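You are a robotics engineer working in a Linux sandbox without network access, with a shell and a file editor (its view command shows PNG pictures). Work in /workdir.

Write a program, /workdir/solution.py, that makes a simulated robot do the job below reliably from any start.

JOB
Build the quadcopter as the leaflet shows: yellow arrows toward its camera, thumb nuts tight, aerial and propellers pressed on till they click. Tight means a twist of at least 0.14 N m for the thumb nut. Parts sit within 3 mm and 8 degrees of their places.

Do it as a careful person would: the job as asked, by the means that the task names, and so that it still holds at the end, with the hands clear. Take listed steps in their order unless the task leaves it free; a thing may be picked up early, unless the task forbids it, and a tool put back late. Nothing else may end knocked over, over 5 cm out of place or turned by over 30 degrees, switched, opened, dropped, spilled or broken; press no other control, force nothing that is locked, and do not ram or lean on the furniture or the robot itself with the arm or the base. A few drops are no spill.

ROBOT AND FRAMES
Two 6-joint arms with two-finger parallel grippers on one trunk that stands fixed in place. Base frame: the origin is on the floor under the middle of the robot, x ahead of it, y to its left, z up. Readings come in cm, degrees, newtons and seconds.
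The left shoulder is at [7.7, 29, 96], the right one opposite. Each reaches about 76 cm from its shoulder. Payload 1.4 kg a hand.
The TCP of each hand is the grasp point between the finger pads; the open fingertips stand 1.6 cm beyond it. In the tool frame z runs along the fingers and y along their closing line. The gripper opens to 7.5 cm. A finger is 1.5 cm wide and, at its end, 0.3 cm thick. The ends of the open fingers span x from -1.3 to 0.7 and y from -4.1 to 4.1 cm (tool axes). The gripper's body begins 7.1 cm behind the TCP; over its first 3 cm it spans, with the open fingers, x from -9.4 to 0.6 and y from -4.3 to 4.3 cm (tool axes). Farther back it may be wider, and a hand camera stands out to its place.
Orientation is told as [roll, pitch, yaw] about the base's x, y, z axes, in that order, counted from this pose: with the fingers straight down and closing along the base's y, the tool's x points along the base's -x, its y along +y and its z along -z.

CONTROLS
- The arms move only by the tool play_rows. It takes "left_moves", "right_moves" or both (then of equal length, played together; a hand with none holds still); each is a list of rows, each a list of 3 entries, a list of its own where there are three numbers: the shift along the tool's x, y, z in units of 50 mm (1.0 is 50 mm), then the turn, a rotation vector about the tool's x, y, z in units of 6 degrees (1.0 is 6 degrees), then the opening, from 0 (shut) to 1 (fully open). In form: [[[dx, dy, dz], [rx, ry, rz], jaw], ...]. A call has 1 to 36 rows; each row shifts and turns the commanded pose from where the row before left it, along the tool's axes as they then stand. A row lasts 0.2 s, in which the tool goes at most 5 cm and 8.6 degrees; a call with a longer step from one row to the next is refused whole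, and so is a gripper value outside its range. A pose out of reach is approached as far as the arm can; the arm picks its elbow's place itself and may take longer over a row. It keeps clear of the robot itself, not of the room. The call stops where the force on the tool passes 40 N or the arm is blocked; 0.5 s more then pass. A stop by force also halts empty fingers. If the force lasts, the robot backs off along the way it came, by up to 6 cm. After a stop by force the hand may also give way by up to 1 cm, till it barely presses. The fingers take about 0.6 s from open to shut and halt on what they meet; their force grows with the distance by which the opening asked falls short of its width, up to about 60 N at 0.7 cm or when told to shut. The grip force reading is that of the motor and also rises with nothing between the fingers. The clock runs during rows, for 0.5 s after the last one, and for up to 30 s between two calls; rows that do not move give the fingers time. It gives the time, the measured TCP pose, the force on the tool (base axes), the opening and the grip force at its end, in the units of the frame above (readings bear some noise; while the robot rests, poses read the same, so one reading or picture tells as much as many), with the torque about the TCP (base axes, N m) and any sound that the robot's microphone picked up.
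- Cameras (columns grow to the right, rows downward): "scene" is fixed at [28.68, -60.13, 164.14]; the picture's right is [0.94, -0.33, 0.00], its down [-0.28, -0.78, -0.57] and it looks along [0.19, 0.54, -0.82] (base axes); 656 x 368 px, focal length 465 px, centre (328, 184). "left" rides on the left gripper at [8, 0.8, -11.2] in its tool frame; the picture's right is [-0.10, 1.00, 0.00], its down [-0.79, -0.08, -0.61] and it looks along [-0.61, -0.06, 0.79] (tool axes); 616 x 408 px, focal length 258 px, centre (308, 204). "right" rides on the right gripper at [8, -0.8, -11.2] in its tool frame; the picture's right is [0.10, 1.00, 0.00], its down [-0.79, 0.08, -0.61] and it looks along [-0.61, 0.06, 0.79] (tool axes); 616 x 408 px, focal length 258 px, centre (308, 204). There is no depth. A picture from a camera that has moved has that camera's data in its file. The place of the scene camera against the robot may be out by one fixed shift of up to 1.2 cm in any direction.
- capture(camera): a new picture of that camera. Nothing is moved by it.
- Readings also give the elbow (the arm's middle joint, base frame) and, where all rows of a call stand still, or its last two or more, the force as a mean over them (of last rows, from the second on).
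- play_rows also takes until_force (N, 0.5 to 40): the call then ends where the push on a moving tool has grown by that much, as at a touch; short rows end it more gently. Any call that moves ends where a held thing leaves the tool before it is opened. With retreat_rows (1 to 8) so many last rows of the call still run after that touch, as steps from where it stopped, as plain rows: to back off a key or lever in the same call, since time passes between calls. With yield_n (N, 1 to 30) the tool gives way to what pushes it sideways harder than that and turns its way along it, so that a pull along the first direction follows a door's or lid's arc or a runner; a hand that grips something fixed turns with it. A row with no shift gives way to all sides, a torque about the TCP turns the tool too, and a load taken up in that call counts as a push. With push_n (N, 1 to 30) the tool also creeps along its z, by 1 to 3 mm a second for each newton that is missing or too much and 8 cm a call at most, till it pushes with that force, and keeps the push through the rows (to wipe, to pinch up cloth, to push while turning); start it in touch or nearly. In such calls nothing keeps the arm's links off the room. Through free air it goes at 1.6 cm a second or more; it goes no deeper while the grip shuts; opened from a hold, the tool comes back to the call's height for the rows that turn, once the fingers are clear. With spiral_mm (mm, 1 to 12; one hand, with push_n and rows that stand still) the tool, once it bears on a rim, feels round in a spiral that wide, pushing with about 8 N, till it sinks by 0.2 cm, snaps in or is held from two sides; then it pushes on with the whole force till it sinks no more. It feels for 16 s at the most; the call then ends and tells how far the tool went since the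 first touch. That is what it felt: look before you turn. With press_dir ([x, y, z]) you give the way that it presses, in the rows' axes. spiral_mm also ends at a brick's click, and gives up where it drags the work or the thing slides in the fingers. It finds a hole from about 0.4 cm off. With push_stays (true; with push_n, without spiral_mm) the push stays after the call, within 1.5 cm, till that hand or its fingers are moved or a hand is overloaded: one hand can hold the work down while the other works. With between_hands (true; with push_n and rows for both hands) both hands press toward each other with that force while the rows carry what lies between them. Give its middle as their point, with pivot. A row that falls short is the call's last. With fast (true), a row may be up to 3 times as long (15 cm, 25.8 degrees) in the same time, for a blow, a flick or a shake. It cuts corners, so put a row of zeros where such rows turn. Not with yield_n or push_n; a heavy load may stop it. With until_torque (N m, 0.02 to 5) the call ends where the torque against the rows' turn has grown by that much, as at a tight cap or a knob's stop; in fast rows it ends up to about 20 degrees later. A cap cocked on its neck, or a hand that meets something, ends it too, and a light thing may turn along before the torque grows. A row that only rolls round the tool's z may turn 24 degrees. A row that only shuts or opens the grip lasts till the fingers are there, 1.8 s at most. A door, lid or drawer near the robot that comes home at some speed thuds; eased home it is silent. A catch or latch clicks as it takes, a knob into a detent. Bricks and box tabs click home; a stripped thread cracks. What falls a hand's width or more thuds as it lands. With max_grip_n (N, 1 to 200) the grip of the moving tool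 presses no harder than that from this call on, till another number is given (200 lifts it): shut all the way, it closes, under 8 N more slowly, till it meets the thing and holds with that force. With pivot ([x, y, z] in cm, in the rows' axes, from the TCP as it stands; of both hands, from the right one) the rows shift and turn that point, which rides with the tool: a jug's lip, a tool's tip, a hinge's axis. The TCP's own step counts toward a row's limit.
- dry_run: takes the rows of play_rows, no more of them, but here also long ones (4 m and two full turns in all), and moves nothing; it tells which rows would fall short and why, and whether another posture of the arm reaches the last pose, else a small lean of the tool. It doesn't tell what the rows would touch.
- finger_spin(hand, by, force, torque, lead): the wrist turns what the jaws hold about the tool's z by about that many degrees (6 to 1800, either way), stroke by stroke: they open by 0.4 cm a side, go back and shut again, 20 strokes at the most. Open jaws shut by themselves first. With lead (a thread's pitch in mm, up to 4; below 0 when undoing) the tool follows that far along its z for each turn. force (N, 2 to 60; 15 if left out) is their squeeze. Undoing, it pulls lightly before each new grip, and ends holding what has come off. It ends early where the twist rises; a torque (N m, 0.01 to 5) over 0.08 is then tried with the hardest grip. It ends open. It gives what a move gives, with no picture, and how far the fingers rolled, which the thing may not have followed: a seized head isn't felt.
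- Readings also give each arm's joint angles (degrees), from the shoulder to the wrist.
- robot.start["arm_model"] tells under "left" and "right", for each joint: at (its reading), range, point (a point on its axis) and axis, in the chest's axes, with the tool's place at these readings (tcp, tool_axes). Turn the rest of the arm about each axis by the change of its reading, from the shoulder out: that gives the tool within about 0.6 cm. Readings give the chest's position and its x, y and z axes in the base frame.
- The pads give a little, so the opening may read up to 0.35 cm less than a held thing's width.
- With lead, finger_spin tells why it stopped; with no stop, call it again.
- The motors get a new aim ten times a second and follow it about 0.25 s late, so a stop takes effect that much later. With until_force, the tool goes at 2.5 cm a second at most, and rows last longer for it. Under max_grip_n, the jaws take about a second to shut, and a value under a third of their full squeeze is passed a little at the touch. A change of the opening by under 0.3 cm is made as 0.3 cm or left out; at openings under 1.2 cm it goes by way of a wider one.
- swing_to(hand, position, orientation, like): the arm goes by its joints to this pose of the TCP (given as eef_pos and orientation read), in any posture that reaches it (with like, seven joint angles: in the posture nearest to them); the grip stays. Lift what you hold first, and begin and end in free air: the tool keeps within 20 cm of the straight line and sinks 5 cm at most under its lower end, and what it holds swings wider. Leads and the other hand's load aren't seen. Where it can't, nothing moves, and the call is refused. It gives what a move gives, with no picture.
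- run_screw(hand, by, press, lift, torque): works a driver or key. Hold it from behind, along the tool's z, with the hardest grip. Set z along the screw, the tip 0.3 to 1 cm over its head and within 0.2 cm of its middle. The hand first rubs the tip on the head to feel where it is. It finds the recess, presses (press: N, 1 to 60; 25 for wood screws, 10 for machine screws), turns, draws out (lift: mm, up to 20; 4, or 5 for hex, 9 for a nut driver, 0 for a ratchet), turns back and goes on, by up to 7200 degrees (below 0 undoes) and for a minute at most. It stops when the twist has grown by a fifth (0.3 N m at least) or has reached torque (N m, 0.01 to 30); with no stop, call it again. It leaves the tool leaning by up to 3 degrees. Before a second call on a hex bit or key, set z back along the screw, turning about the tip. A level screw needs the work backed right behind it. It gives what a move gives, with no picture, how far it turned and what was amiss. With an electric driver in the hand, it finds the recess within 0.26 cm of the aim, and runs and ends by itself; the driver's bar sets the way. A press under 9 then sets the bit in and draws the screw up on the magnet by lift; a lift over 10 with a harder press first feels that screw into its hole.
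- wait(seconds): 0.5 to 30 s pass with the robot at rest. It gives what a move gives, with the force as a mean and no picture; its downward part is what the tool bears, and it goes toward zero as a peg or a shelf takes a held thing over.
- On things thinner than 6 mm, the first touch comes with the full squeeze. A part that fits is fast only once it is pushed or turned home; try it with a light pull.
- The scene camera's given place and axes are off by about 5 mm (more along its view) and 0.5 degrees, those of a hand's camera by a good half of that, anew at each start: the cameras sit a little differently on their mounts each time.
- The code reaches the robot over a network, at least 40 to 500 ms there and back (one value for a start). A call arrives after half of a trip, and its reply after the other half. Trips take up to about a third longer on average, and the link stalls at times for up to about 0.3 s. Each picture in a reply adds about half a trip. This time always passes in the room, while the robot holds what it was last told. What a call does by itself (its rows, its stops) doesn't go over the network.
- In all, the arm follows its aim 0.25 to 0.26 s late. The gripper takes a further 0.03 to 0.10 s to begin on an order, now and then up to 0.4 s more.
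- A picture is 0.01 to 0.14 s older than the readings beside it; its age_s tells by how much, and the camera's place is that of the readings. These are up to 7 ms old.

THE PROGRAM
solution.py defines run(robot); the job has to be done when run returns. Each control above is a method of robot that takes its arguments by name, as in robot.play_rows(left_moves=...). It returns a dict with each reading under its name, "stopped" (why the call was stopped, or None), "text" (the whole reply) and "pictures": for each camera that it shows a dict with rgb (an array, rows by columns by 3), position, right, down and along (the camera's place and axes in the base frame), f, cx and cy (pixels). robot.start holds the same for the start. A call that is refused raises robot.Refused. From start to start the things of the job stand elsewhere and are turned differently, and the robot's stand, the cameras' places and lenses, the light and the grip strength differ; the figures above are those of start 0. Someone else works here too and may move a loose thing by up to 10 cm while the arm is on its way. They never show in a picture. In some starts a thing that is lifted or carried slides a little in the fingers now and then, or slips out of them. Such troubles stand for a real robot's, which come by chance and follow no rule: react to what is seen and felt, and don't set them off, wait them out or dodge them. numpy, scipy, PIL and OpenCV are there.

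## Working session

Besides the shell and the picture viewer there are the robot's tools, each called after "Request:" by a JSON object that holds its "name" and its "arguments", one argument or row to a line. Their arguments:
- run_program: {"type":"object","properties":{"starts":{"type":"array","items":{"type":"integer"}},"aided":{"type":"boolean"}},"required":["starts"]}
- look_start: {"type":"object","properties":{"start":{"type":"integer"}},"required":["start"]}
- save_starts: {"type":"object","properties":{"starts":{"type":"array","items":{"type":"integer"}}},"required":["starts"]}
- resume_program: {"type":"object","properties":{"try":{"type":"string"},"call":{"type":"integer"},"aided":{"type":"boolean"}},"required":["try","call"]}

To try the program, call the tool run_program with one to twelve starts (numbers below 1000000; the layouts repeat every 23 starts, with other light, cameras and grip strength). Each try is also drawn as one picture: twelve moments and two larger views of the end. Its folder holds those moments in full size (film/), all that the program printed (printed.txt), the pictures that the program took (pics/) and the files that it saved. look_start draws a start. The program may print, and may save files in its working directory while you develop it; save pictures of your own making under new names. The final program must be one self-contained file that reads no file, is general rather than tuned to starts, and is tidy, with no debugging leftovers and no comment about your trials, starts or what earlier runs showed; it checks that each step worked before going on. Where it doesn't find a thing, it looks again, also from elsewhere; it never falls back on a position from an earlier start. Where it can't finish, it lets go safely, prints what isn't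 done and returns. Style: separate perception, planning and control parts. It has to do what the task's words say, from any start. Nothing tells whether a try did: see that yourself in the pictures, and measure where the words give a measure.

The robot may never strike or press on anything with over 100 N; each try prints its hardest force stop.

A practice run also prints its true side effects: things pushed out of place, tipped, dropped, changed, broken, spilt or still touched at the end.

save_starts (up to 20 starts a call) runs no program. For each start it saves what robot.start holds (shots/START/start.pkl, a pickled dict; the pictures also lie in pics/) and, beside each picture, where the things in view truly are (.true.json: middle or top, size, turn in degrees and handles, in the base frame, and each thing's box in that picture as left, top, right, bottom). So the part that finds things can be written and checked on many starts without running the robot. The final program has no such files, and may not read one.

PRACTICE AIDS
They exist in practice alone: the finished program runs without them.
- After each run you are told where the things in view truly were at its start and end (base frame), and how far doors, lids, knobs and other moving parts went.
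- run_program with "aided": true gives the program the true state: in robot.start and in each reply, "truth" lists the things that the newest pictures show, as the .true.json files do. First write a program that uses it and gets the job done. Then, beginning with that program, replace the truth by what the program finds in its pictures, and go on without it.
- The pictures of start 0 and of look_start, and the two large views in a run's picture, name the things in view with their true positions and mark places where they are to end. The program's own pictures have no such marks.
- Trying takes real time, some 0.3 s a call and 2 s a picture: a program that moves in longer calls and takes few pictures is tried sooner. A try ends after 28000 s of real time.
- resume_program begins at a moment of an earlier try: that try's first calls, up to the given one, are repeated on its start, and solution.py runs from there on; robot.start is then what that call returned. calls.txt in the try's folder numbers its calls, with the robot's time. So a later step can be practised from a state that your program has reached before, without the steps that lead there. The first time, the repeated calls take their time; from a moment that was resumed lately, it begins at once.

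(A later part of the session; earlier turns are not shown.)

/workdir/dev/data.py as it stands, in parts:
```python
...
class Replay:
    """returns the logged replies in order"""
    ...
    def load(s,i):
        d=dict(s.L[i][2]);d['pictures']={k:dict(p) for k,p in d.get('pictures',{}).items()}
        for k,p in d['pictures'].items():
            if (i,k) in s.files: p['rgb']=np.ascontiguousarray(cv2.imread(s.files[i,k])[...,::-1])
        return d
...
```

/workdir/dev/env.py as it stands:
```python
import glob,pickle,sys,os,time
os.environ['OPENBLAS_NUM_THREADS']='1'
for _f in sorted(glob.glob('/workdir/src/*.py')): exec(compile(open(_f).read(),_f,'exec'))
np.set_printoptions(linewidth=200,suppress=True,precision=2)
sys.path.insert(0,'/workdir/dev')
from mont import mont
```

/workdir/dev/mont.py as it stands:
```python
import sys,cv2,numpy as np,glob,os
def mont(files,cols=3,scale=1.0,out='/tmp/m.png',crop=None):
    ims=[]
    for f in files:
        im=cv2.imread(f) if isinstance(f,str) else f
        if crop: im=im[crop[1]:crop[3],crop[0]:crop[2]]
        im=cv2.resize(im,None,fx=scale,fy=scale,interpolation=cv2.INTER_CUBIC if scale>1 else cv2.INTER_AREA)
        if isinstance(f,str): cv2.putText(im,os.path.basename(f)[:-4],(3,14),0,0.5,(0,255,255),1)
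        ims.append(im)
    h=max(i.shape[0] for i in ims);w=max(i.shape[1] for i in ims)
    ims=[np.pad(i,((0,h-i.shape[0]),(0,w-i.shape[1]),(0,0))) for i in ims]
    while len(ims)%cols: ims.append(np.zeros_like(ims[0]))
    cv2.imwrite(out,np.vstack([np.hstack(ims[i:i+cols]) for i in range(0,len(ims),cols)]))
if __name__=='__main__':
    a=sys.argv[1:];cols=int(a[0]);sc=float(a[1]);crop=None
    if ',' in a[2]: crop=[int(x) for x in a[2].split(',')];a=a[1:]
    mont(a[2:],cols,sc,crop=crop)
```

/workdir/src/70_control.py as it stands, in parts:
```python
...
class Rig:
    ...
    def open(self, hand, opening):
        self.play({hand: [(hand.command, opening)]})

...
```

View /tmp/m.png

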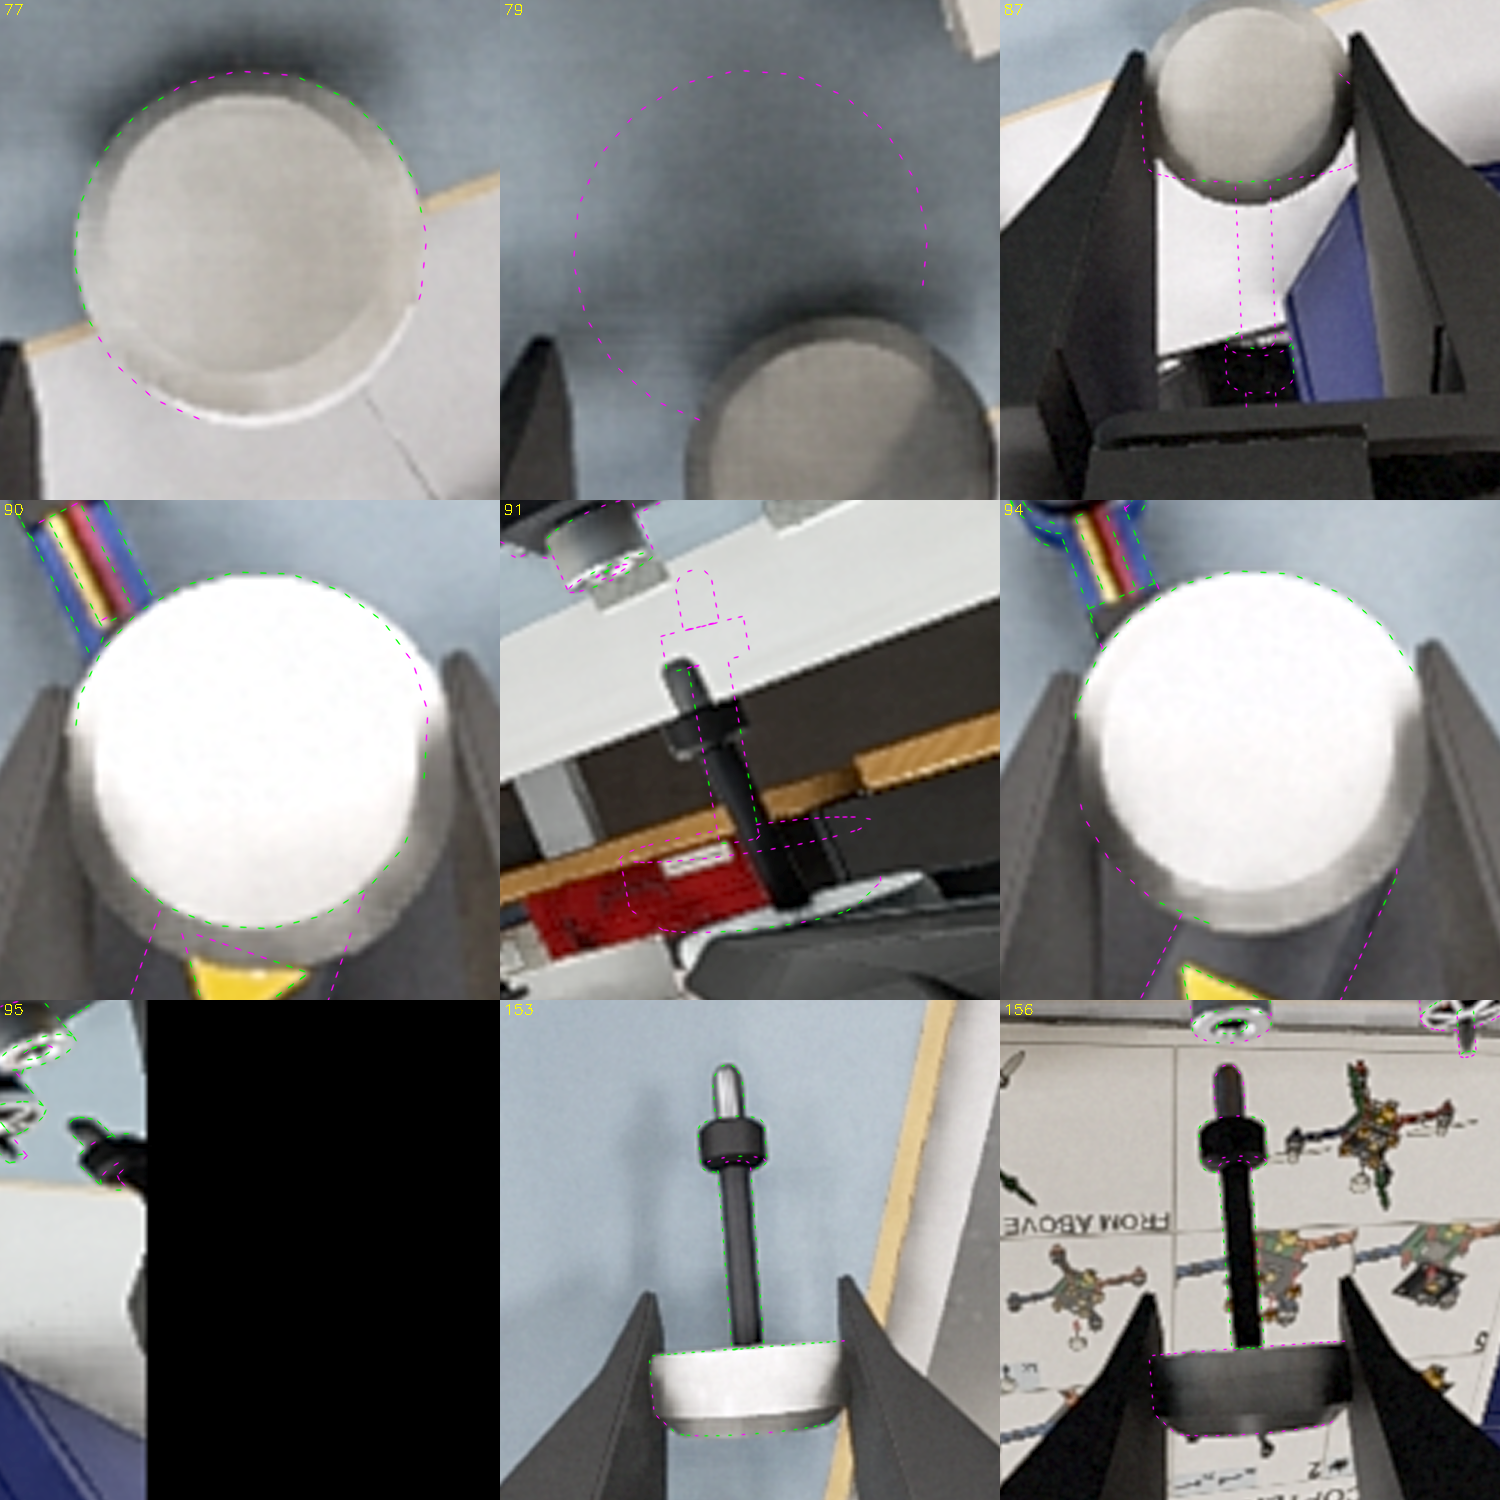

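```bash
cd /workdir && cat src/30_kinematics.py && cat dev/data.py | head -40 && python3 - <<'E'
exec(open('/workdir/dev/env.py').read());exec(open('/workdir/dev/data.py').read())
r=Replay('/workdir/runs/014_start1')
for c in (206,209,211):
    d=r.load(c); print(c, d['text'][:900]); print(d.keys())
E
```

```text
# ====================================================================================== kinematics

SIDES = ("left", "right")
FINGERS_DOWN = np.diag([-1.0, 1.0, -1.0])
MOVING_JOINTS = [0, 1, 3, 4, 5, 6]
FULL_OPENING = 7.5


def read_pose(reply, side):
    spin = Rotation.from_euler("xyz", reply[side + "_orientation"], degrees=True).as_matrix()
    return pose(spin @ FINGERS_DOWN, reply[side + "_eef_pos"])


def read_joints(reply, side):
    return rad(reply[side + "_joint angles"])[MOVING_JOINTS]


def lens_pose(picture):
    axes = np.array([picture["right"], picture["down"], picture["along"]]).T
    return pose(Rotation.from_matrix(axes).as_matrix(), picture["position"])


class Chain:
    """One arm's joints, and the calibration that leads from its readings to where it truly is.

    The calibration holds six joint offsets, the give of four joints under the hand's weight, and the
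    steps from the stated to the true place of the camera on the hand and of the arm in the room.
    """
    STRETCHED = rad([0, 90, 0, 0, 90, 0])
    STIFFNESS = np.array([8000, 8000, 8000, 1000, 1000, 1000])  # N cm for each radian
    USUAL = np.r_[np.zeros(6), rad([0.008, 0.0, 0.035, 0.04]), np.zeros(12)]
    SPREAD = np.r_[rad([1, 1.5, 1.5, 2.5, 2, 2]), rad([0.01, 0.01, 0.03, 0.04]),
                   [0.25] * 3, rad([0.3] * 3), [0.8] * 3, rad([1.0] * 3)]

    def __init__(self, start, side):
        model = start["arm_model"][side]
        chest = pose(np.array(start["chest axes"]).T, start["chest position"])
        self.side, self.sign = side, 1 if side == "left" else -1
        self.rest = rad(model["at"])[MOVING_JOINTS]
        self.limits = rad(model["range"])[MOVING_JOINTS]
        self.points = apply(chest, np.array(model["point"])[MOVING_JOINTS])
        self.axes = unit(np.array(model["axis"])[MOVING_JOINTS] @ chest[:3, :3].T)
        self.tool = chest @ pose(Rotation.from_matrix(np.array(model["tool_axes"]).T).as_matrix(), model["tcp"])
        self.mount = inverse(read_pose(start, side)) @ lens_pose(start["pictures"][side])
        self.calibration = self.USUAL.copy()
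        tool, points, _ = self.forward(self.STRETCHED)
        self.foot = np.r_[points[0, :2], points[1, 2]]
        upper, fore = points[2] - points[1], points[3] - points[2]
        wrist = np.array([points[4, 0], points[5, 1], points[5, 2]])
        self.lengths = points[1, 0] - points[0, 0], norm(upper), norm(fore), wrist[0] - points[3, 0]
        self.crook = math.atan2(fore[2], fore[0])
        self.wrist = apply(inverse(tool), wrist)

    def forward(self, joints):
        """The tool's pose, and a point on and the direction of each joint's axis."""
        t, points, axes = np.eye(4), [], []
        for i in range(6):
            t = t @ turn(self.axes[i], joints[..., i] - self.rest[i], self.points[i])
            points.append(apply(t, self.points[i]))
            axes.append(t[..., :3, :3] @ self.axes[i])
        return t @ self.tool, np.stack(points, -2), np.stack(axes, -2)

    def solve(self, tool):
        """The joint angles that forward takes to these poses, and how much longer the arm could stretch there."""
        step, upper, fore, hand = self.lengths
        x, y, z = np.moveaxis(apply(tool, self.wrist) - self.foot, -1, 0)
        out = np.hypot(x, y)
        across = (x[..., None] * tool[..., 1, :3] - y[..., None] * tool[..., 0, :3]) / out[..., None]
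        pitch = np.arctan2(-tool[..., 2, 2], (x * tool[..., 0, 2] + y * tool[..., 1, 2]) / out)
        out, up = out - step - hand * np.cos(pitch), z + hand * np.sin(pitch)
        span = np.hypot(out, up)
        bend = np.arccos(np.clip((span ** 2 - upper ** 2 - fore ** 2) / (2 * upper * fore), -1, 1))
        shoulder = np.arctan2(out, up) - np.arctan2(fore * np.sin(bend), upper + fore * np.cos(bend))
        elbow = bend + self.crook
        joints = [-self.sign * np.arctan2(y, x), shoulder, elbow, wrap(pitch + np.pi / 2 - shoulder - elbow),
                  np.pi / 2 + self.sign * np.arcsin(np.clip(across[..., 2], -1, 1)),
                  self.sign * np.arctan2(-across[..., 0], across[..., 1])]
        return np.stack(joints, -1), upper + fore - span

    def _loads(self, joints):
        """The lever of the hand's weight about the four joints that give under it."""
        tool, points, axes = self.forward(joints)
        lever = apply(tool, [-3, 0, -9])[..., None, :] - points
        return np.sum(axes * np.cross(lever, -Z), -1)[..., 1:5]

    def slack(self, joints):
        """True joint angles less the read ones."""
        error = np.zeros(np.shape(joints)) + self.calibration[:6]
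        error[..., 1:5] += self.calibration[6:10] * self._loads(joints)
        return error

    def joints_for(self, tool):
        """The joint readings at which the tool truly has these poses."""
        true = self.solve(inverse(self.placement()) @ tool)[0]
        return true - self.slack(true)

    def room(self, tool):
        """How far the tool can move at these poses before the arm meets a limit (below 0: out of reach)."""
        true, spare = self.solve(inverse(self.placement()) @ tool)
        joints = true - self.calibration[:6]
        to_limit = np.minimum(joints - self.limits[:, 0], self.limits[:, 1] - joints).min(-1) - rad(1)
        to_straight = joints[..., 2] - self.crook - rad(12)
        return np.minimum(np.minimum(spare - 0.25, 10 * to_straight), 20 * to_limit)

    def reachable(self, tools):
        """These poses, with those out of reach replaced by what the joints' limits allow."""
        joints = np.clip(self.joints_for(tools), *(self.limits + rad([1.5, -1.5])).T)
        joints[:, 2] = np.maximum(joints[:, 2], self.crook + rad(12))
        return np.where(self.room(tools)[:, None, None] < 0, self.true_tool(joints), tools)

    def command_for(self, tool):
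        """The poses that the arm reads when its tool truly has these."""
        joints = self.joints_for(tool)
        return self.forward(joints)[0] @ inverse(self.true_tool(joints)) @ tool

    def lead(self, joints, point, aslant=False):
        """How far the joints' commands must lead for a point in the tool's axes to press down with 1 N.

        Aslant, it also presses sideways, as far as that spares the soft joints.
        """
        tool, points, axes = self.forward(joints)
        levers = tool[..., :3, 3] + (tool[..., :3, :3] @ np.asarray(point)[..., None])[..., 0]
        rates = np.cross(axes, levers[..., None, :] - points) / self.STIFFNESS[:, None]
        level, down = rates[..., :2], -rates[..., 2:]
        across = np.swapaxes(level, -1, -2)
        return (down - aslant * level @ np.linalg.solve(across @ level + 1.3e-4 * np.eye(2), across @ down))[..., 0]

    def true_tool(self, joints):
        return self.placement() @ self.forward(joints + self.slack(joints))[0]

    def corrected(self, read, joints):
        """The true pose of the tool when it reads so."""
        return self.true_tool(joints) @ inverse(self.forward(joints)[0]) @ read

    def true_mount(self):
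        return self.mount @ nudge(self.calibration[10:16])

    def placement(self):
        return shift(*self.foot) @ nudge(self.calibration[16:]) @ shift(*-self.foot)

    def sensitivity(self, joints):
        """The motion of the tool in the base frame for each value of the calibration."""
        _, points, axes = self.forward(joints + self.slack(joints))
        motion = adjoint(self.placement()) @ np.hstack([np.cross(points, axes), axes]).T
        whole = adjoint(self.placement() @ shift(*self.foot))
        return np.hstack([motion, motion[:, 1:5] * self._loads(joints), np.zeros((6, 6)), whole])


class Stance:
    """One arm at rest: its readings, and where its tool and its lens truly are.

    The fix is the small step in the tool's axes that pictures have shown beyond the calibration.
    """

    def __init__(self, chain, read, joints, width, fix=np.eye(4)):
        self.chain, self.side, self.read, self.joints, self.width, self.fix = chain, chain.side, read, joints, width, fix
        self.refresh()

    def refresh(self):
        self.tool = self.chain.corrected(self.read, self.joints) @ self.fix
        self.lens = self.tool @ self.chain.true_mount()

    def tool_rates(self):
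        return self.chain.sensitivity(self.joints)

    def lens_rates(self):
        rates = self.tool_rates()
        rates[:, 10:16] = adjoint(self.lens)
        return rates
def mkstance(chain,d,pic=None):
    k=chain.side
    return Stance(chain,lens_pose(pic)@inverse(chain.mount) if pic is not None else read_pose(d,k),read_joints(d,k),d[k+'_width'])
def mkview(ch,side,pic,d,other=None):
    st={k:mkstance(ch[k],d if k==side or other is None else other,pic if k==side else None) for k in SIDES if k==side or other is not None or k+'_eef_pos' in d}
    v=View(pic,side,st);set_mat(v);return v
def set_mat(v):
    g=np.stack(np.meshgrid(np.arange(38,70,1.),np.arange(-35,38,1.),[75.]),-1).reshape(-1,3)
    uv,z=v.project(g);ok=v.covers(uv)&(z>1);uv=uv[ok].astype(int);uv=uv[v.clear_of_hand()[uv[:,1],uv[:,0]]>0]
    if len(uv)>50: v.mat_colour=np.median(v.rgb[uv[:,1],uv[:,0]],0).astype(np.float32)
def load_views(s,extra=True):
    st,out=pickle.load(open(f'/workdir/runs/005_start{s}/cal.pkl','rb'))
    ch={k:Chain(st,k) for k in SIDES};cal=pickle.load(open(f'/workdir/runs/005_start{s}/calib.pkl','rb'))
    for k in SIDES: ch[k].calibration=np.r_[cal[k],np.zeros(6)]
    V=[mkview(ch,o['side'],o['pic'],o['d']) for o in out]
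    if s==0 and extra:
        last=None
        for d in pickle.load(open('/workdir/runs/004_start0/log.pkl','rb'))[2:]:
            if 'clock' in d: last=d
            else:
                for k,p in d['pictures'].items(): V.append(mkview(ch,k,p,last))
        for o in pickle.load(open('/workdir/runs/006_start0/x.pkl','rb'))[1]: V.append(mkview(ch,o['side'],o['pic'],o['d']))
    return st,ch,V
def section(view,o,a,b,ra,rb,k=50,gamma=0.7):
    """warp picture on the plane o+s*a+t*b"""
    s=np.arange(ra[0],ra[1],1/k);t=np.arange(rb[1],rb[0],-1/k)
    P=np.asarray(o)+s[None,:,None]*a+t[:,None,None]*b;uv,_=view.project(P)
    im=cv2.remap(view.rgb[...,::-1].copy(),uv[...,0].astype(np.float32),uv[...,1].astype(np.float32),cv2.INTER_CUBIC)
    im=(255*(im/255.)**gamma).astype(np.uint8)
    for x in range(math.ceil(ra[0]),math.ceil(ra[1])):
        for y in range(math.ceil(rb[0]),math.ceil(rb[1])):
            cv2.drawMarker(im,(int((x-ra[0])*k),int((rb[1]-y)*k)),(255,0,255) if x and y else (0,255,0),cv2.MARKER_CROSS,5)
    return im
def best_views(V,p,d,n=1,w=1.0):
    sc=[]
    for i,v in enumerate(V):
        uv,z=v.project(np.asarray(p,float));r=v.eye-p
        ok=v.covers(uv,35) and z>0 and (uv[1]<125 or abs(uv[0]-308)>200 or (abs(uv[0]-308)>130 and uv[1]<170))
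        sc.append(-1e9 if not ok else -np.log(z)-w*2*angle_between(r,d))
    return [V[i] for i in np.argsort(sc)[::-1][:n]]
206 clock: 1273.8
left_eef_pos: [55.69, -4.87, 91.4]
left_orientation: [-5.4, -56.4, 28.7]
left_ft_force: [1.2, 2.2, -0.5]
left_moment: [-0.07, -0.27, 0.07]
left_width: 3.65
left_gripper_force: 54.8
left_joint angles: [45.0, 69.6, 0.0, 21.7, 58.3, 140.3, 56.3]
left_elbow: [24.9, 11.1, 105.2]
left hand out of reach, approached as far as the arm can: row 5 (row 5: the arm can't take that pose from this posture; short by 0.8 cm and 2.0 degrees)
right_eef_pos: [45.28, -39.85, 95.64]
right_orientation: [0.6, -15.7, 0.8]
right_ft_force: [0.4, -0.6, -0.3]
right_moment: [-0.02, 0.0, -0.01]
right_width: 7.51
right_gripper_force: 0.1
right_joint angles: [-14.4, 24.9, 0.0, 78.8, 61.3, 85.4, -14.7]
right_elbow: [18.7, -33.31, 119.9]
left joints allow a turn about the tool's z of: [0.0, 0.0]
chest position: [0.01, -0.0, 95.98]
chest axes: [[1.0, 0.0, -0.0001], [0.0, 1.0, 0.0], [0.0001, 0.0, 1.0]]
dict_keys(['stopped', 'text', 'clock', 'left_eef_pos', 'left_orientation', 'left_ft_force', 'left_moment', 'left_width', 'left_gripper_force', 'left_joint angles', 'left_elbow', 'left hand out of reach, approached as far as the arm can', 'right_eef_pos', 'right_orientation', 'right_ft_force', 'right_moment', 'right_width', 'right_gripper_force', 'right_joint angles', 'right_elbow', "left joints allow a turn about the tool's z of", 'chest position', 'chest axes', 'truth', 'pictures'])
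209 clock: 1279.2
left_eef_pos: [55.1, -4.18, 89.29]
left_orientation: [-3.3, -50.1, 26.7]
left_ft_force: [-3.1, 1.7, 9.8]
left_moment: [0.21, 0.24, 0.07]
left_width: 3.65
left_gripper_force: 55.0
left_joint angles: [43.5, 71.9, 0.0, 18.6, 63.4, 134.5, 57.9]
left_elbow: [25.7, 11.3, 104.19]
left hand out of reach, approached as far as the arm can: row 3 (row 3: the arm can't take that pose from this posture; short by 0.9 cm and 2.0 degrees)
right_eef_pos: [45.27, -39.86, 95.65]
right_orientation: [0.6, -15.7, 0.8]
right_ft_force: [1.2, -1.3, 0.7]
right_moment: [-0.01, -0.01, -0.01]
right_width: 7.51
right_gripper_force: 0.2
right_joint angles: [-14.4, 24.9, 0.0, 78.8, 61.3, 85.4, -14.7]
right_elbow: [18.7, -33.3, 120.0]
left joints allow a turn about the tool's z of: [0.0, -60.0]
chest position: [-0.01, -0.0, 95.98]
chest axes: [[1.0, 0.0, 0.0001], [0.0, 1.0, 0.0], [-0.0001, 0.0, 1.0]]
dict_keys(['stopped', 'text', 'clock', 'left_eef_pos', 'left_orientation', 'left_ft_force', 'left_moment', 'left_width', 'left_gripper_force', 'left_joint angles', 'left_elbow', 'left hand out of reach, approached as far as the arm can', 'right_eef_pos', 'right_orientation', 'right_ft_force', 'right_moment', 'right_width', 'right_gripper_force', 'right_joint angles', 'right_elbow', "left joints allow a turn about the tool's z of", 'chest position', 'chest axes', 'truth', 'pictures'])
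211 clock: 1282.7
left_eef_pos: [56.32, -4.17, 89.42]
left_orientation: [-5.9, -51.5, 29.0]
left_ft_force: [-2.1, 1.5, 1.5]
left_moment: [0.08, -0.14, -0.05]
left_width: 3.65
left_gripper_force: 54.9
left_joint angles: [42.8, 72.9, 0.0, 17.5, 60.9, 135.1, 56.9]
left_elbow: [26.0, 11.49, 103.82]
left hand out of reach, approached as far as the arm can: row 1 (row 1: the arm can't take that pose from this posture; short by 1.9 cm and 7.0 degrees)
right_eef_pos: [45.32, -39.82, 95.63]
right_orientation: [0.5, -15.8, 0.9]
right_ft_force: [1.2, -0.1, 0.8]
right_moment: [0.01, 0.03, 0.0]
right_width: 7.51
right_gripper_force: 0.0
right_joint angles: [-14.3, 24.9, 0.0, 78.8, 61.1, 85.4, -14.7]
right_elbow: [18.7, -33.2, 119.99]
left joints allow a turn about the tool's z of: [0.0, -60.0]
chest position: [0.0, -0.0, 95.98]
chest axes: [[1.0, 0.0, 0.0], [0.0, 1.0, 0.0], [0.0, 0.0, 1.0]]
stops so far:
dict_keys(['stopped', 'text', 'clock', 'left_eef_pos', 'left_orientation', 'left_ft_force', 'left_moment', 'left_width', 'left_gripper_force', 'left_joint angles', 'left_elbow', 'left hand out of reach, approached as far as the arm can', 'right_eef_pos', 'right_orientation', 'right_ft_force', 'right_moment', 'right_width', 'right_gripper_force', 'right_joint angles', 'right_elbow', "left joints allow a turn about the tool's z of", 'chest position', 'chest axes', 'stops so far', 'truth', 'pictures'])
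```

```bash
cd /workdir && cat dev/trace.py && grep -h '!!' runs/01*/trace.txt | sed -E 's/^ *[0-9.]+ #[0-9]+ //; s/[-0-9.]+//g' | sort | uniq -c | sort -rn | head -30
```

```text
# ---- development only
import time as _time, re, types
np.set_printoptions(linewidth=200, suppress=True, precision=2)
_B = [None]
def _t(): return "%6.1f #%d" % (getattr(_B[0].rig, "reply", {}).get("clock", 0), len(_B[0].rig.robot.log) - 1)
def _f(T): return '(%.1f,%.1f,%.1f) L%.0f b%.0f' % (*T[:3, 3], np.degrees(np.arctan2(-T[2, 0], -T[2, 2])), np.degrees(heading(np.cross(T[:3, 1], Z))))
def _e(a, b): return np.array2string(twist_between(a, b) * [10, 10, 10, 57.3, 57.3, 57.3], precision=1)
LOG = []
def say(*a): LOG.append(re.sub(r'(?<=\S) +', ' ', _t() + ' ' + ' '.join(map(str, a))))
def _wrap(cls, name, after=None, before=None):
    inner = getattr(cls, name)
    def call(self, *a, **k):
        state = before(self, *a, **k) if before else None
        r = inner(self, *a, **k)
        if after: after(self, r, state, *a, **k)
        return r
    setattr(cls, name, call)
_wrap(Handler, "take", lambda s, r, st, h, m: say("  taken", r, "w %.2f/%.2f" % (h.stance.width, m.width), _e(inverse(m.grip), h.held.pose) if h.held else ""),
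      lambda s, h, m: say("MOVE", m.taking.part.kind.name, m.side, _f(m.taking.pose @ m.grip), "->", _f(m.leaving.pose @ m.grip), m.leaving.slot.name if m.leaving.slot else "spot", "cost %.1f" % m.cost))
_wrap(Rig, "press", lambda s, r, st, h, P, f, *a, **k: say("      press", len(P), "%.0f" % np.max(f), "part", _e(P[-1], h.part_pose), "F", h.force, (r or "")[:60]))
_wrap(Scene, "refit", lambda s, r, st, p, v, sp: (sp != 0.3 or r < 0.25) and say("    refit", p.kind.name, "%.2f" % r, _e(st, p.pose)), lambda s, p, v, sp: p.pose)
_wrap(Scene, "find_in_hand", lambda s, r, st, p, v: say("  in hand", "%.2f" % r, _e(st, p.pose)), lambda s, p, v: p.pose)
_wrap(Scene, "measure", lambda s, r, st, b, v, *re: say("    measure", np.array(r), *[_e(a, p.pose) for a, p in zip(st, b)], "fix", *[_e(np.eye(4), x.stance.fix) for x in v[:2]]), lambda s, b, v, *re: [p.pose for p in b])
_wrap(Rig, "glide", lambda s, r, st, h, t, *a, **k: say("      glide", st, "miss", _e(t, h.tool), "F", h.force, (r or "")[:60]), lambda s, h, t, *a, **k: _e(h.tool, t))
def _told(s, reply, moving):
    s.reply = reply
    for l in reply["text"].splitlines():
        if l.split(":")[0].replace("left", "").replace("right", "").strip() not in ("clock", "_eef_pos", "_orientation", "_ft_force", "_moment", "_width", "_gripper_force", "_joint angles", "_elbow", "_mean force", "chest position", "chest axes", "joints allow a turn about the tool's z of", "truth") and "stops so far" not in l: say("  !!", l[:200])
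_wrap(Rig, "_take", None, _told)
_wrap(Handler, "travel", lambda s, r, st, h, g, *a: say("    travel" if r else "  !! travel", h.side, r, _e(g, h.tool), "other", _f(s.rig.other(h).tool)) if s.scene else None)
_wrap(Handler, "adapted", lambda s, r, st, h, l, g: r is not l and say("  ADAPTED", _e(inverse(g), h.held.pose), r and (r.slot.name if r.slot else "spot"), r and _f(r.pose @ inverse(h.held.pose))))
_wrap(Handler, "set_aside", None, lambda s, h: say("  SET ASIDE"))
_wrap(Handler, "lose", None, lambda s, p: say("  LOST", p.kind.name, p.middle))
_wrap(Fitter, "engage", lambda s, r, st, h, l: say("  engaged", r))
_wrap(Fitter, "holds_fast", lambda s, r, st, h: say("  fast", r))
_wrap(Fitter, "lower", lambda s, r, st, h, l: say("  lowered", r, _e(l.pose, h.part_pose)))
_wrap(Fitter, "stroke", lambda s, r, st, h, t, n: say("     stroke %.3f w %.2f g %.0f z %.2f" % (r, h.stance.width, s.rig.reply[h.side + "_gripper_force"], n.pose[2, 3]), "F", h.force, *[(t["yaw"], t["foot_top_z"][0]) for t in truth(s, "nut") if norm(t["centre"] - n.middle) < 3][-1:]))
_wrap(Fitter, "tighten", lambda s, r, st, slot: say("TIGHT", slot.name, r, _e(slot.goal, slot.part.pose) if slot.part else ""))
_wrap(Fitter, "leave", lambda s, r, st, h, l: say("FITTED" if l.slot.part else "NOT IN PLACE", l.slot.name, _e(l.pose, (l.slot.part or s.scene.loose[-1]).pose)))
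_loose = lambda s, *a: list(s.loose)
def _searched(s, r, st, v, *a): say("  SEARCHED", *a, "gone", [p.kind.name for p in st if p not in s.loose], "found", [(p.kind.name, p.middle, round(p.pose[2, 2], 2), round(agreement(p, views_of(p, v, s.bodies, 6), s.bodies), 2)) for p in s.loose if p not in st], "missing", [(k.name, s.missing(k)) for k in LOOSE_KINDS if s.missing(k)])
_wrap(Scene, "search", _searched, _loose); _wrap(Scene, "search_near", _searched, _loose)
def truth(b, name):
    out = []
    for n, kw, d in b.rig.robot.log[-3:]:
        out += [t for t in d.get("truth", []) if name in t["name"] and t["centre"][2] > 78.5 and t not in out]
    return out
def start_number(robot):
    key = np.r_[robot.start["left_eef_pos"], robot.start["right_eef_pos"], robot.start["pictures"]["scene"]["position"]]
    return int(np.argmin(norm(np.array(START_KEYS) - key, axis=1)))
def traced(robot, body):
    robot = robot if isinstance(robot, Recorder) else Recorder(robot)
    b = _B[0] = Builder(robot)
    try:
        body(b)
    except Exception:
        LOG.append(traceback.format_exc()); print(LOG[-1][-200:])
    finally:
        robot.dump(); pickle.dump(POINTS, open("points.pkl", "wb")); pickle.dump(SNAPS, open("snaps.pkl", "wb")); open("trace.txt", "w").write("\n".join(LOG) + "\n")
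SNAPS = {}
_SHAPES = {id(k.shape): k.name for k in LOOSE_KINDS + [BASE]} | {id(MAT_SHAPE): "mat"} | {id(s): k for k, (s, _) in enumerate(HOLDERS)}
def _mark(s, r, st, *hands):
    for k, v in enumerate(r): v.call = len(s.robot.log) - len(r) + k
_wrap(Rig, "look", _mark)
def _snap(s, r, st, *a):
    for v in s.views:
        if hasattr(v, "call"):
            SNAPS[v.call] = dict(side=v.side, mat=v.mat_colour, stances={k: (x.tool, x.lens, x.width) for k, x in v.stances.items()}, free=[s.bodies.index(b) for b in s.unknowns.beliefs if b in s.bodies],
                                 bodies=[(_SHAPES[id(b.shape)], b.pose, b.carrier) for b in s.bodies])
_wrap(Fit, "run", _snap)
POINTS = {}
def checkpoint(b):
    sc, log = b.scene, b.rig.robot.log
    pack = lambda B: [(x.kind.name, x.pose, x.carrier) for x in B]
    POINTS[len(log) - 1] = dict(start=log[0][2], reply={k: v for k, v in b.rig.reply.items() if k != "pictures"}, mat=sc.mat.pose, holders=[x.pose for x in sc.holders],
        built=pack(sc.built), loose=pack(sc.loose), carried=pack(sc.carried), colours=sc.mat_colours,
        hands=[(h.chain.calibration.copy(), h.command, h.sag.copy(), h.opening, h.stance.fix, h.grip) for h in b.rig.hands],
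        slots=[sc.built.index(s.part) if s.part else None for step in b.steps for s in step])
def restore(b, P):
    kinds = {k.name: k for k in LOOSE_KINDS + [BASE]}
    unpack = lambda B: [Body(kinds[n].shape, p, c, kinds[n]) for n, p, c in B]
    sc = b.scene = Scene.__new__(Scene)
    sc.mat, sc.holders = Body(MAT_SHAPE, P["mat"]), [Body(s, p) for (s, _), p in zip(HOLDERS, P["holders"])]
    sc.built, sc.loose, sc.carried, sc.mat_colours = unpack(P["built"]), unpack(P["loose"]), unpack(P["carried"]), P["colours"]
    sc.bare, sc.chains = grid(np.arange(-16, 17.0), np.arange(-41, 42.0), [0]).reshape(-1, 3), [h.chain for h in b.rig.hands]
    b.rig.reply = P["reply"]
    for h, v in zip(b.rig.hands, P["hands"]):
        h.chain.calibration, h.command, h.sag, h.opening, h.stance.fix, h.grip = v
        h.take(P["reply"]); h.held = next((x for x in sc.carried if x.carrier == h.side), None)
    b.planner, b.steps = Planner(sc), leaflet_steps(sc.built[0])
    for s, k in zip([s for step in b.steps for s in step], P["slots"]): s.part = None if k is None else sc.built[k]
def resumed(robot, body):
    import base64
    P = pickle.loads(base64.b64decode(POINT))
    robot = Recorder(robot); robot.start = P["start"]; robot.log[0] = ("start", {}, P["start"])
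    traced(robot, lambda b: (restore(b, P), body(b)))
_wrap(Builder, "advance", lambda s, r, st: checkpoint(s))
     24 !! stops so far: , the hardest at  N
     10 !! travel left False [      ] other (,,) L b
      9 !! travel left False [     ] other (,,) L b
      4 !! stopped in row  (left hand): the arm was blocked; the commanded pose is now the measured one
      4 !! left hand out of reach, approached as far as the arm can: row  (row : the arm can't take that pose from this posture; short by  cm and  degrees)
      3 !! left hand out of reach, approached as far as the arm can: row  (row : joint  at its end ( is at the shoulder); short by  cm and  degrees)
      3 !! heard: snap
      2 !! stopped in row  (right hand): the held thing left the tool; the commanded pose is now the measured one
      2 !! stopped in row  (left hand): the force on the tool passed its limit at  N (the readings are from after the stop); the commanded pose is now the measured one
      1 !! travel left False [       ] other (,,) L b
      1 !! stopped in row  (left hand): the arm was blocked (hand on something outside); the commanded pose is now the measured one
```

```bash
cd /workdir && cat src/45_fit.py && sed -n 60,195p src/40_views.py
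```

```text
# ======================================================================= perception: fitting shapes

class Body:
    """A shape in the scene. Its pose is in the base frame, or in the tool's if a hand carries it."""

    def __init__(self, shape, at, carrier=None, kind=None):
        self.shape, self.pose, self.carrier, self.kind, self.failures = shape, at, carrier, kind, 0

    @property
    def middle(self):
        return apply(self.pose, self.shape.middle)

    def belief(self, shift_spread, turn_spread, mean=None):
        """That the body is about at this pose, or where it is: at its middle, or at the TCP if it is carried.

        The spreads are in cm and degrees, for all or for each of the axes in which the pose is given.
        """
        mean = self.pose if mean is None else mean
        rates = adjoint(mean if self.carrier else moved(mean, -apply(mean, self.shape.middle)))
        information = np.diag(np.r_[np.ones(3) * shift_spread, np.ones(3) * rad(turn_spread)] ** -2.0)
        return mean, rates.T @ information @ rates

    def seen_at(self, view):
        return view.stances[self.carrier].tool @ self.pose if self.carrier else self.pose


def hand_bodies(stance):
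    fingers = [Body(shape, shift(y=side * stance.width / 2), stance.side) for shape, side in zip(FINGERS, (1, -1))]
    return fingers + [Body(PALM, np.eye(4), stance.side)]


class Stage:
    """The bodies that one view may show, the hands among them, for casting its rays."""

    def __init__(self, view, bodies):
        self.view = view
        self.bodies = list(bodies) + [body for stance in view.stances.values() for body in hand_bodies(stance)]
        self.poses = np.array([body.seen_at(view) for body in self.bodies])
        towards = np.array([apply(at, body.shape.middle) for at, body in zip(self.poses, self.bodies)]) - view.eye
        self.distances, self.bearings = norm(towards, axis=1), unit(towards)
        self.radii = np.array([body.shape.radius for body in self.bodies])
        share = self.radii / self.distances
        self.cones = np.where(share < 1, np.sqrt(np.maximum(1 - share ** 2, 0)), -1)

    def cast(self, pixels, farthest=np.inf, without=None):
        """For the rays through pixels: the range, the body's number, the material and the normal met."""
        rays, count = self.view.rays(pixels), len(pixels)
        ranges, met = np.full(count, np.inf), np.full(count, -1)
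        materials, normals = np.zeros(count, int), np.tile(Z, (count, 1))
        within = (rays @ self.bearings.T >= self.cones) & (self.distances - self.radii < farthest)
        for k in np.flatnonzero(within.any(0)):
            if self.bodies[k] is without:
                continue
            rows, shape, at = np.flatnonzero(within[:, k]), self.bodies[k].shape, self.poses[k]
            found, faces = shape.cast(apply(inverse(at), self.view.eye), rays[rows] @ at[:3, :3])
            nearer = found < ranges[rows]
            rows, faces = rows[nearer], faces[nearer]
            ranges[rows], met[rows] = found[nearer], k
            materials[rows], normals[rows] = shape.materials[faces], shape.normals[faces] @ at[:3, :3].T
        return ranges, met, materials, normals


class Outline:
    """Points on the edges of a body that a view shows, and where across them the picture has an edge."""
    STEP = 0.5

    def __init__(self, stage, body, reach):
        view, shape = stage.view, body.shape
        number = stage.bodies.index(body)
        at = stage.poses[number]
        self.view, self.body = view, body
        self.offsets = np.arange(-reach, reach + 0.01, self.STEP)
        facing = (shape.normals @ apply(inverse(at), view.eye) > shape.levels)[shape.edge_faces]
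        rows = np.flatnonzero((facing[:, 0] != facing[:, 1]) | (facing[:, 0] & shape.edge_creases))
        pixels, depths = view.project(apply(at, shape.edge_points[rows]))
        rows = rows[view.covers(pixels, 3) & (depths > 3)]
        self.rows = rows[:0]
        if len(rows) < 4:
            return
        points = apply(at, shape.edge_points[rows])
        along = (view.pixel_rates(points) @ (shape.edge_tangents[rows] @ at[:3, :3].T)[..., None])[..., 0]
        covered = np.cumsum(np.minimum(norm(along, axis=1) * shape.edge_lengths[rows], 2.5))
        spacing = max(2.5, covered[-1] / 400)
        picked = np.flatnonzero(np.diff(np.floor(covered / spacing), prepend=0) > 0)
        rows, points, across = rows[picked], points[picked], unit(along[picked, ::-1] * [1, -1])
        pixels, distances = view.project(points)[0], norm(points - view.eye, axis=1)
        flanks = stage.cast(np.vstack([pixels - 0.9 * across, pixels + 0.9 * across]))
        ranges, met, materials, normals = [np.stack(np.split(values, 2)) for values in flanks]
        own = (met == number) & (np.abs(ranges - distances) < 0.15 + 0.02 * distances)
        hidden = (met != number) & (ranges < distances - 0.3)
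        plain = (materials[0] == materials[1]) & (np.sum(normals[0] * normals[1], 1) > 0.8)
        shown = own.any(0) & ~hidden.any(0) & ~plain
        self.rows, self.pixels, self.across = rows[shown], pixels[shown], across[shown]
        self.materials = materials[:, shown]
        if len(self.rows):
            self._measure()

    def _measure(self):
        """Finds the colour steps across the edges, and rates them by the materials on their two sides."""
        reach = self.offsets[-1] + 1.5
        line = np.arange(-reach, reach + 0.01, self.STEP)
        colours = self.view.colours(self.pixels[:, None] + line[:, None] * self.across[:, None])
        size = norm(colours[:, 5:-1] - colours[:, 1:-5], axis=2)
        before, here, after = size[:, :-2], size[:, 1:-1], size[:, 2:]
        bend = np.minimum(before - 2 * here + after, -1e-6)
        self.places = self.offsets[1:-1] + self.STEP * np.clip((before - after) / (2 * bend), -1, 1)
        first, second = [shares(colours, materials[:, None]) for materials in self.materials]
        self.clear = self.materials[0] != self.materials[1]
        contrast = np.clip((first - second)[:, 1:-7] - (first - second)[:, 7:-1], 0.04, 1)
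        alike = np.where(self.materials[0, :, None] == MIXED, 0.4, 0.6 * first[:, 1:-7] * first[:, 7:-1])
        self.ratings = ((here >= before) & (here > after)) * here ** 2 / (here ** 2 + 0.2 ** 2)
        self.ratings *= np.where(self.clear[:, None], contrast, alike)

    def misses(self, tolerance):
        """The body's edge points, how far the picture's edges lie from them, and the trust in each."""
        points = apply(self.body.seen_at(self.view), self.body.shape.edge_points[self.rows])
        drift = np.sum((self.view.project(points)[0] - self.pixels) * self.across, 1)
        gaps = self.places - drift[:, None]
        shares = self.ratings * np.exp(-0.5 * (gaps / tolerance) ** 2)
        total = shares.sum(1)
        return points, np.sum(shares * gaps, 1) / (total + 1e-9), total / (total + 0.15)

    def equations(self, tolerance):
        """Normal equations for a small motion of the body against the lens, in the base frame."""
        points, gaps, trust = self.misses(tolerance)
        pull = np.sum(self.view.pixel_rates(points) * self.across[..., None], 1)
        rates = np.hstack([pull, np.cross(points, pull)])
        weighted = rates.T * trust * np.where(self.clear, 1, 0.3) / max(tolerance, 0.8) ** 2
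        return weighted @ rates, weighted @ gaps


class Fit:
    """Moves the unknowns till the edges of the free bodies and the marks lie on those of the pictures."""

    def __init__(self, views, bodies, unknowns, marks=()):
        self.views, self.bodies, self.unknowns = views, bodies, unknowns
        self.marks = list(dict.fromkeys([*unknowns.beliefs, *marks]))
        self.outlines = []

    def run(self, *reaches):
        """Each reach is how many pixels from the expected edges one round searches."""
        for reach in reaches:
            stages = [Stage(view, self.bodies) for view in self.views]
            outlines = [Outline(stage, body, reach) for stage in stages for body in self.marks]
            self.outlines = [outline for outline in outlines if len(outline.rows) >= 4]
            for tolerance in np.geomspace(reach / 2, max(reach / 8, 0.7), 5):
                self._step(tolerance)
        return self

    def _rates(self, outline):
        """The motion of an outline's body against the lens, for each unknown."""
        view, body = outline.view, outline.body
        links = [(view.stance, -adjoint(view.stance.tool)), (body, adjoint(body.seen_at(view)))]
        if body.carrier:
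            links.append((view.stances[body.carrier], adjoint(view.stances[body.carrier].tool)))
        if self.unknowns.chains:
            links.append((view.stance.chain, -view.stance.lens_rates()))
            if body.carrier:
                links.append((view.stances[body.carrier].chain, view.stances[body.carrier].tool_rates()))
        return self.unknowns.rates(links)

    def _step(self, tolerance):
        normal, right = np.zeros((self.unknowns.size,) * 2), np.zeros(self.unknowns.size)
        for outline in self.outlines:
            (square, pull), rates = outline.equations(tolerance), self._rates(outline)
            used = np.flatnonzero(rates.any(0))
            normal[np.ix_(used, used)] += rates[:, used].T @ square @ rates[:, used]
            right += rates.T @ pull
        self.unknowns.solve(normal, right)
        return np.all((pixels > border) & (pixels < self.size - 1 - border), -1)

    def pixel_rates(self, points):
        """The change of the pixels of points with their motion (n x 2 x 3)."""
        axes = self.stance.lens[:3, :3]
        local = (points - self.eye) @ axes
        depth = np.maximum(local[:, 2], 0.5)
        rates = np.zeros((len(points), 2, 3))
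        rates[:, 0, 0] = rates[:, 1, 1] = 1
        rates[:, :, 2] = -local[:, :2] / depth[:, None]
        return rates @ axes.T * (self.focal / depth)[:, None, None]

    def colours(self, pixels):
        """The colours at rows of pixels, relative to the mat's."""
        found = cv2.remap(self.rgb, pixels.astype(np.float32), None, cv2.INTER_LINEAR, borderMode=cv2.BORDER_REPLICATE)
        return found / self.mat_colour

    def clear_of_hand(self):
        """A mask of the pixels that the camera's own hand can't cover."""
        mask = np.full(self.rgb.shape[:2], 255, np.uint8)
        outline = np.array([[-73, -49], [77, -49], [207, 86], [172, 204], [-158, 204], [-193, 91]]) + self.centre
        return cv2.fillPoly(mask, [outline.astype(np.int32)], 0)


class Unknowns:
    """What a least-squares fit may change: bodies with their beliefs, stances and calibrations.

    A belief is a pose, and the information on a step from it.
    """
    FIX_SPREAD = np.r_[[0.1] * 3, rad([0.2] * 3)]

    def __init__(self, beliefs, stances, chains):
        self.beliefs, self.stances, self.chains = beliefs, list(dict.fromkeys(stances)), chains
        self.slots, self.size, self.information = {}, 0, None
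        for thing in [*beliefs, *self.stances, *chains]:
            width = len(Chain.USUAL) if isinstance(thing, Chain) else 6
            self.slots[thing], self.size = slice(self.size, self.size + width), self.size + width

    def rates(self, links):
        """The motion for each unknown, from pairs of a thing and the motion for each of its values."""
        rates = np.zeros((6, self.size))
        for thing, rate in links:
            if thing in self.slots:
                rates[:, self.slots[thing]] += rate
        return rates

    def priors(self):
        for body, (mean, information) in self.beliefs.items():
            yield body, information, offset(body.pose, mean)
        for stance in self.stances:
            yield stance, np.diag(self.FIX_SPREAD ** -2), offset(stance.fix, np.eye(4))
        for chain in self.chains:
            yield chain, np.diag(Chain.SPREAD ** -2), Chain.USUAL - chain.calibration

    def solve(self, normal, right):
        """Adds what is believed to the normal equations, and makes the step that they ask for."""
        for thing, information, way in self.priors():
            normal[self.slots[thing], self.slots[thing]] += information
            right[self.slots[thing]] += information @ way
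        self.information, step = normal, np.linalg.solve(normal, right)
        for body in self.beliefs:
            body.pose = body.pose @ nudge(step[self.slots[body]])
        for chain in self.chains:
            chain.calibration += step[self.slots[chain]]
        for stance in self.stances:
            stance.fix = stance.fix @ nudge(step[self.slots[stance]])
            stance.refresh()
        return step

    def spread(self, body):
        """The covariance of a step from the body's fitted pose."""
        return np.linalg.inv(self.information)[self.slots[body], self.slots[body]]


def match_features(views):
    """Follows small features from picture to picture: rows of (view, feature, column, row)."""
    finder, found = cv2.SIFT_create(1200, contrastThreshold=0.02), []
    for view in views:
        keys, marks = finder.detectAndCompute(cv2.cvtColor(view.rgb, cv2.COLOR_RGB2GRAY), view.clear_of_hand())
        found.append((np.array([key.pt for key in keys]) - 0.25, np.sqrt(marks / marks.sum(1, keepdims=True))))
    leader = {}

    def root(key):
        while leader.setdefault(key, key) != key:
            key = leader[key]
        return key

    for i, j in itertools.combinations(range(len(views)), 2):
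        likeness = found[i][1] @ found[j][1].T
        best = likeness.argmax(1)
        second, first = np.sqrt(np.maximum(2 - 2 * np.partition(likeness, -2, axis=1)[:, -2:], 0)).T
        a = np.flatnonzero((first < 0.75 * second) & (likeness.argmax(0)[best] == np.arange(len(best))))
        rays_a, rays_b = views[i].rays(found[i][0][a]), views[j].rays(found[j][0][best[a]])
        across = np.cross(unit(views[j].eye - views[i].eye), rays_a)
        a = a[np.abs(np.sum(across * rays_b, 1)) < 0.15]
        if len(a) < 12:
            continue
        flat = [(found[k][0][rows] - views[k].centre) / views[k].focal for k, rows in ((i, a), (j, best[a]))]
        essential, agree = cv2.findEssentialMat(*flat, np.eye(3), cv2.USAC_ACCURATE, 0.999, 1 / views[i].focal)
        if essential is not None and agree.sum() >= 12:
            for k in a[agree.ravel() > 0]:
                leader[root((i, k))] = root((j, best[k]))
    tracks = {}
    for key in list(leader):
        tracks.setdefault(root(key), []).append(key)
    tracks = [t for t in tracks.values() if len({i for i, _ in t}) == len(t)]
    return np.array([(i, n, *found[i][0][k]) for n, track in enumerate(tracks) for i, k in track])


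def calibrate_on_features(views, chains):
    """Finds the arms' calibration that lets the rays to each matched feature meet."""
    rows = match_features(views)
    which, track, pixels = rows[:, 0].astype(int), rows[:, 1].astype(int), rows[:, 2:]
    groups = [np.flatnonzero(which == i) for i in range(len(views))]
    per_track = functools.partial(np.add.reduceat, indices=np.flatnonzero(np.diff(track, prepend=-1)))
    rays, eyes = np.zeros((2, len(rows), 3))
    for view, group in zip(views, groups):
        rays[group], eyes[group] = view.rays(pixels[group]), view.eye
    across = 1.003 * np.eye(3) - rays[:, :, None] * rays[:, None]
    points = np.linalg.solve(per_track(across), per_track(across @ (eyes + 50 * rays)[..., None]))[..., 0]
    unknowns = Unknowns({}, [view.stance for view in views], list(chains.values()))
    for tolerance in np.maximum(25 * 0.8 ** np.arange(22), 0.8):
        by_point, by_unknown = np.zeros((len(rows), 2, 3)), np.zeros((len(rows), 2, unknowns.size + 1))
        for view, group in zip(views, groups):
            at, stance = points[track[group]], view.stance
            seen, depths = view.project(at)
            misses = pixels[group] - seen
            weights = ((depths > 5) / np.hypot(tolerance, norm(misses, axis=1)))[:, None, None]
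            by_point[group] = rates = view.pixel_rates(at) * weights
            motions = unknowns.rates([(stance, adjoint(stance.tool)), (stance.chain, stance.lens_rates())])
            by_unknown[group] = np.concatenate([np.concatenate([-rates, rates @ skew(at)], 2) @ motions, misses[..., None] * weights], 2)
        own, shared = (per_track(np.swapaxes(by_point, 1, 2) @ other) for other in (by_point, by_unknown))
        solved = np.linalg.solve(own * (1 + 1e-4 * np.eye(3)) + 1e-4 * np.eye(3), shared)
        flat, shared_flat, solved_flat = (a.reshape(-1, unknowns.size + 1) for a in (by_unknown, shared, solved))
        system = flat.T @ flat - shared_flat.T @ solved_flat
        points += solved[..., -1] - solved[..., :-1] @ unknowns.solve(system[:-1, :-1], system[:-1, -1])
```

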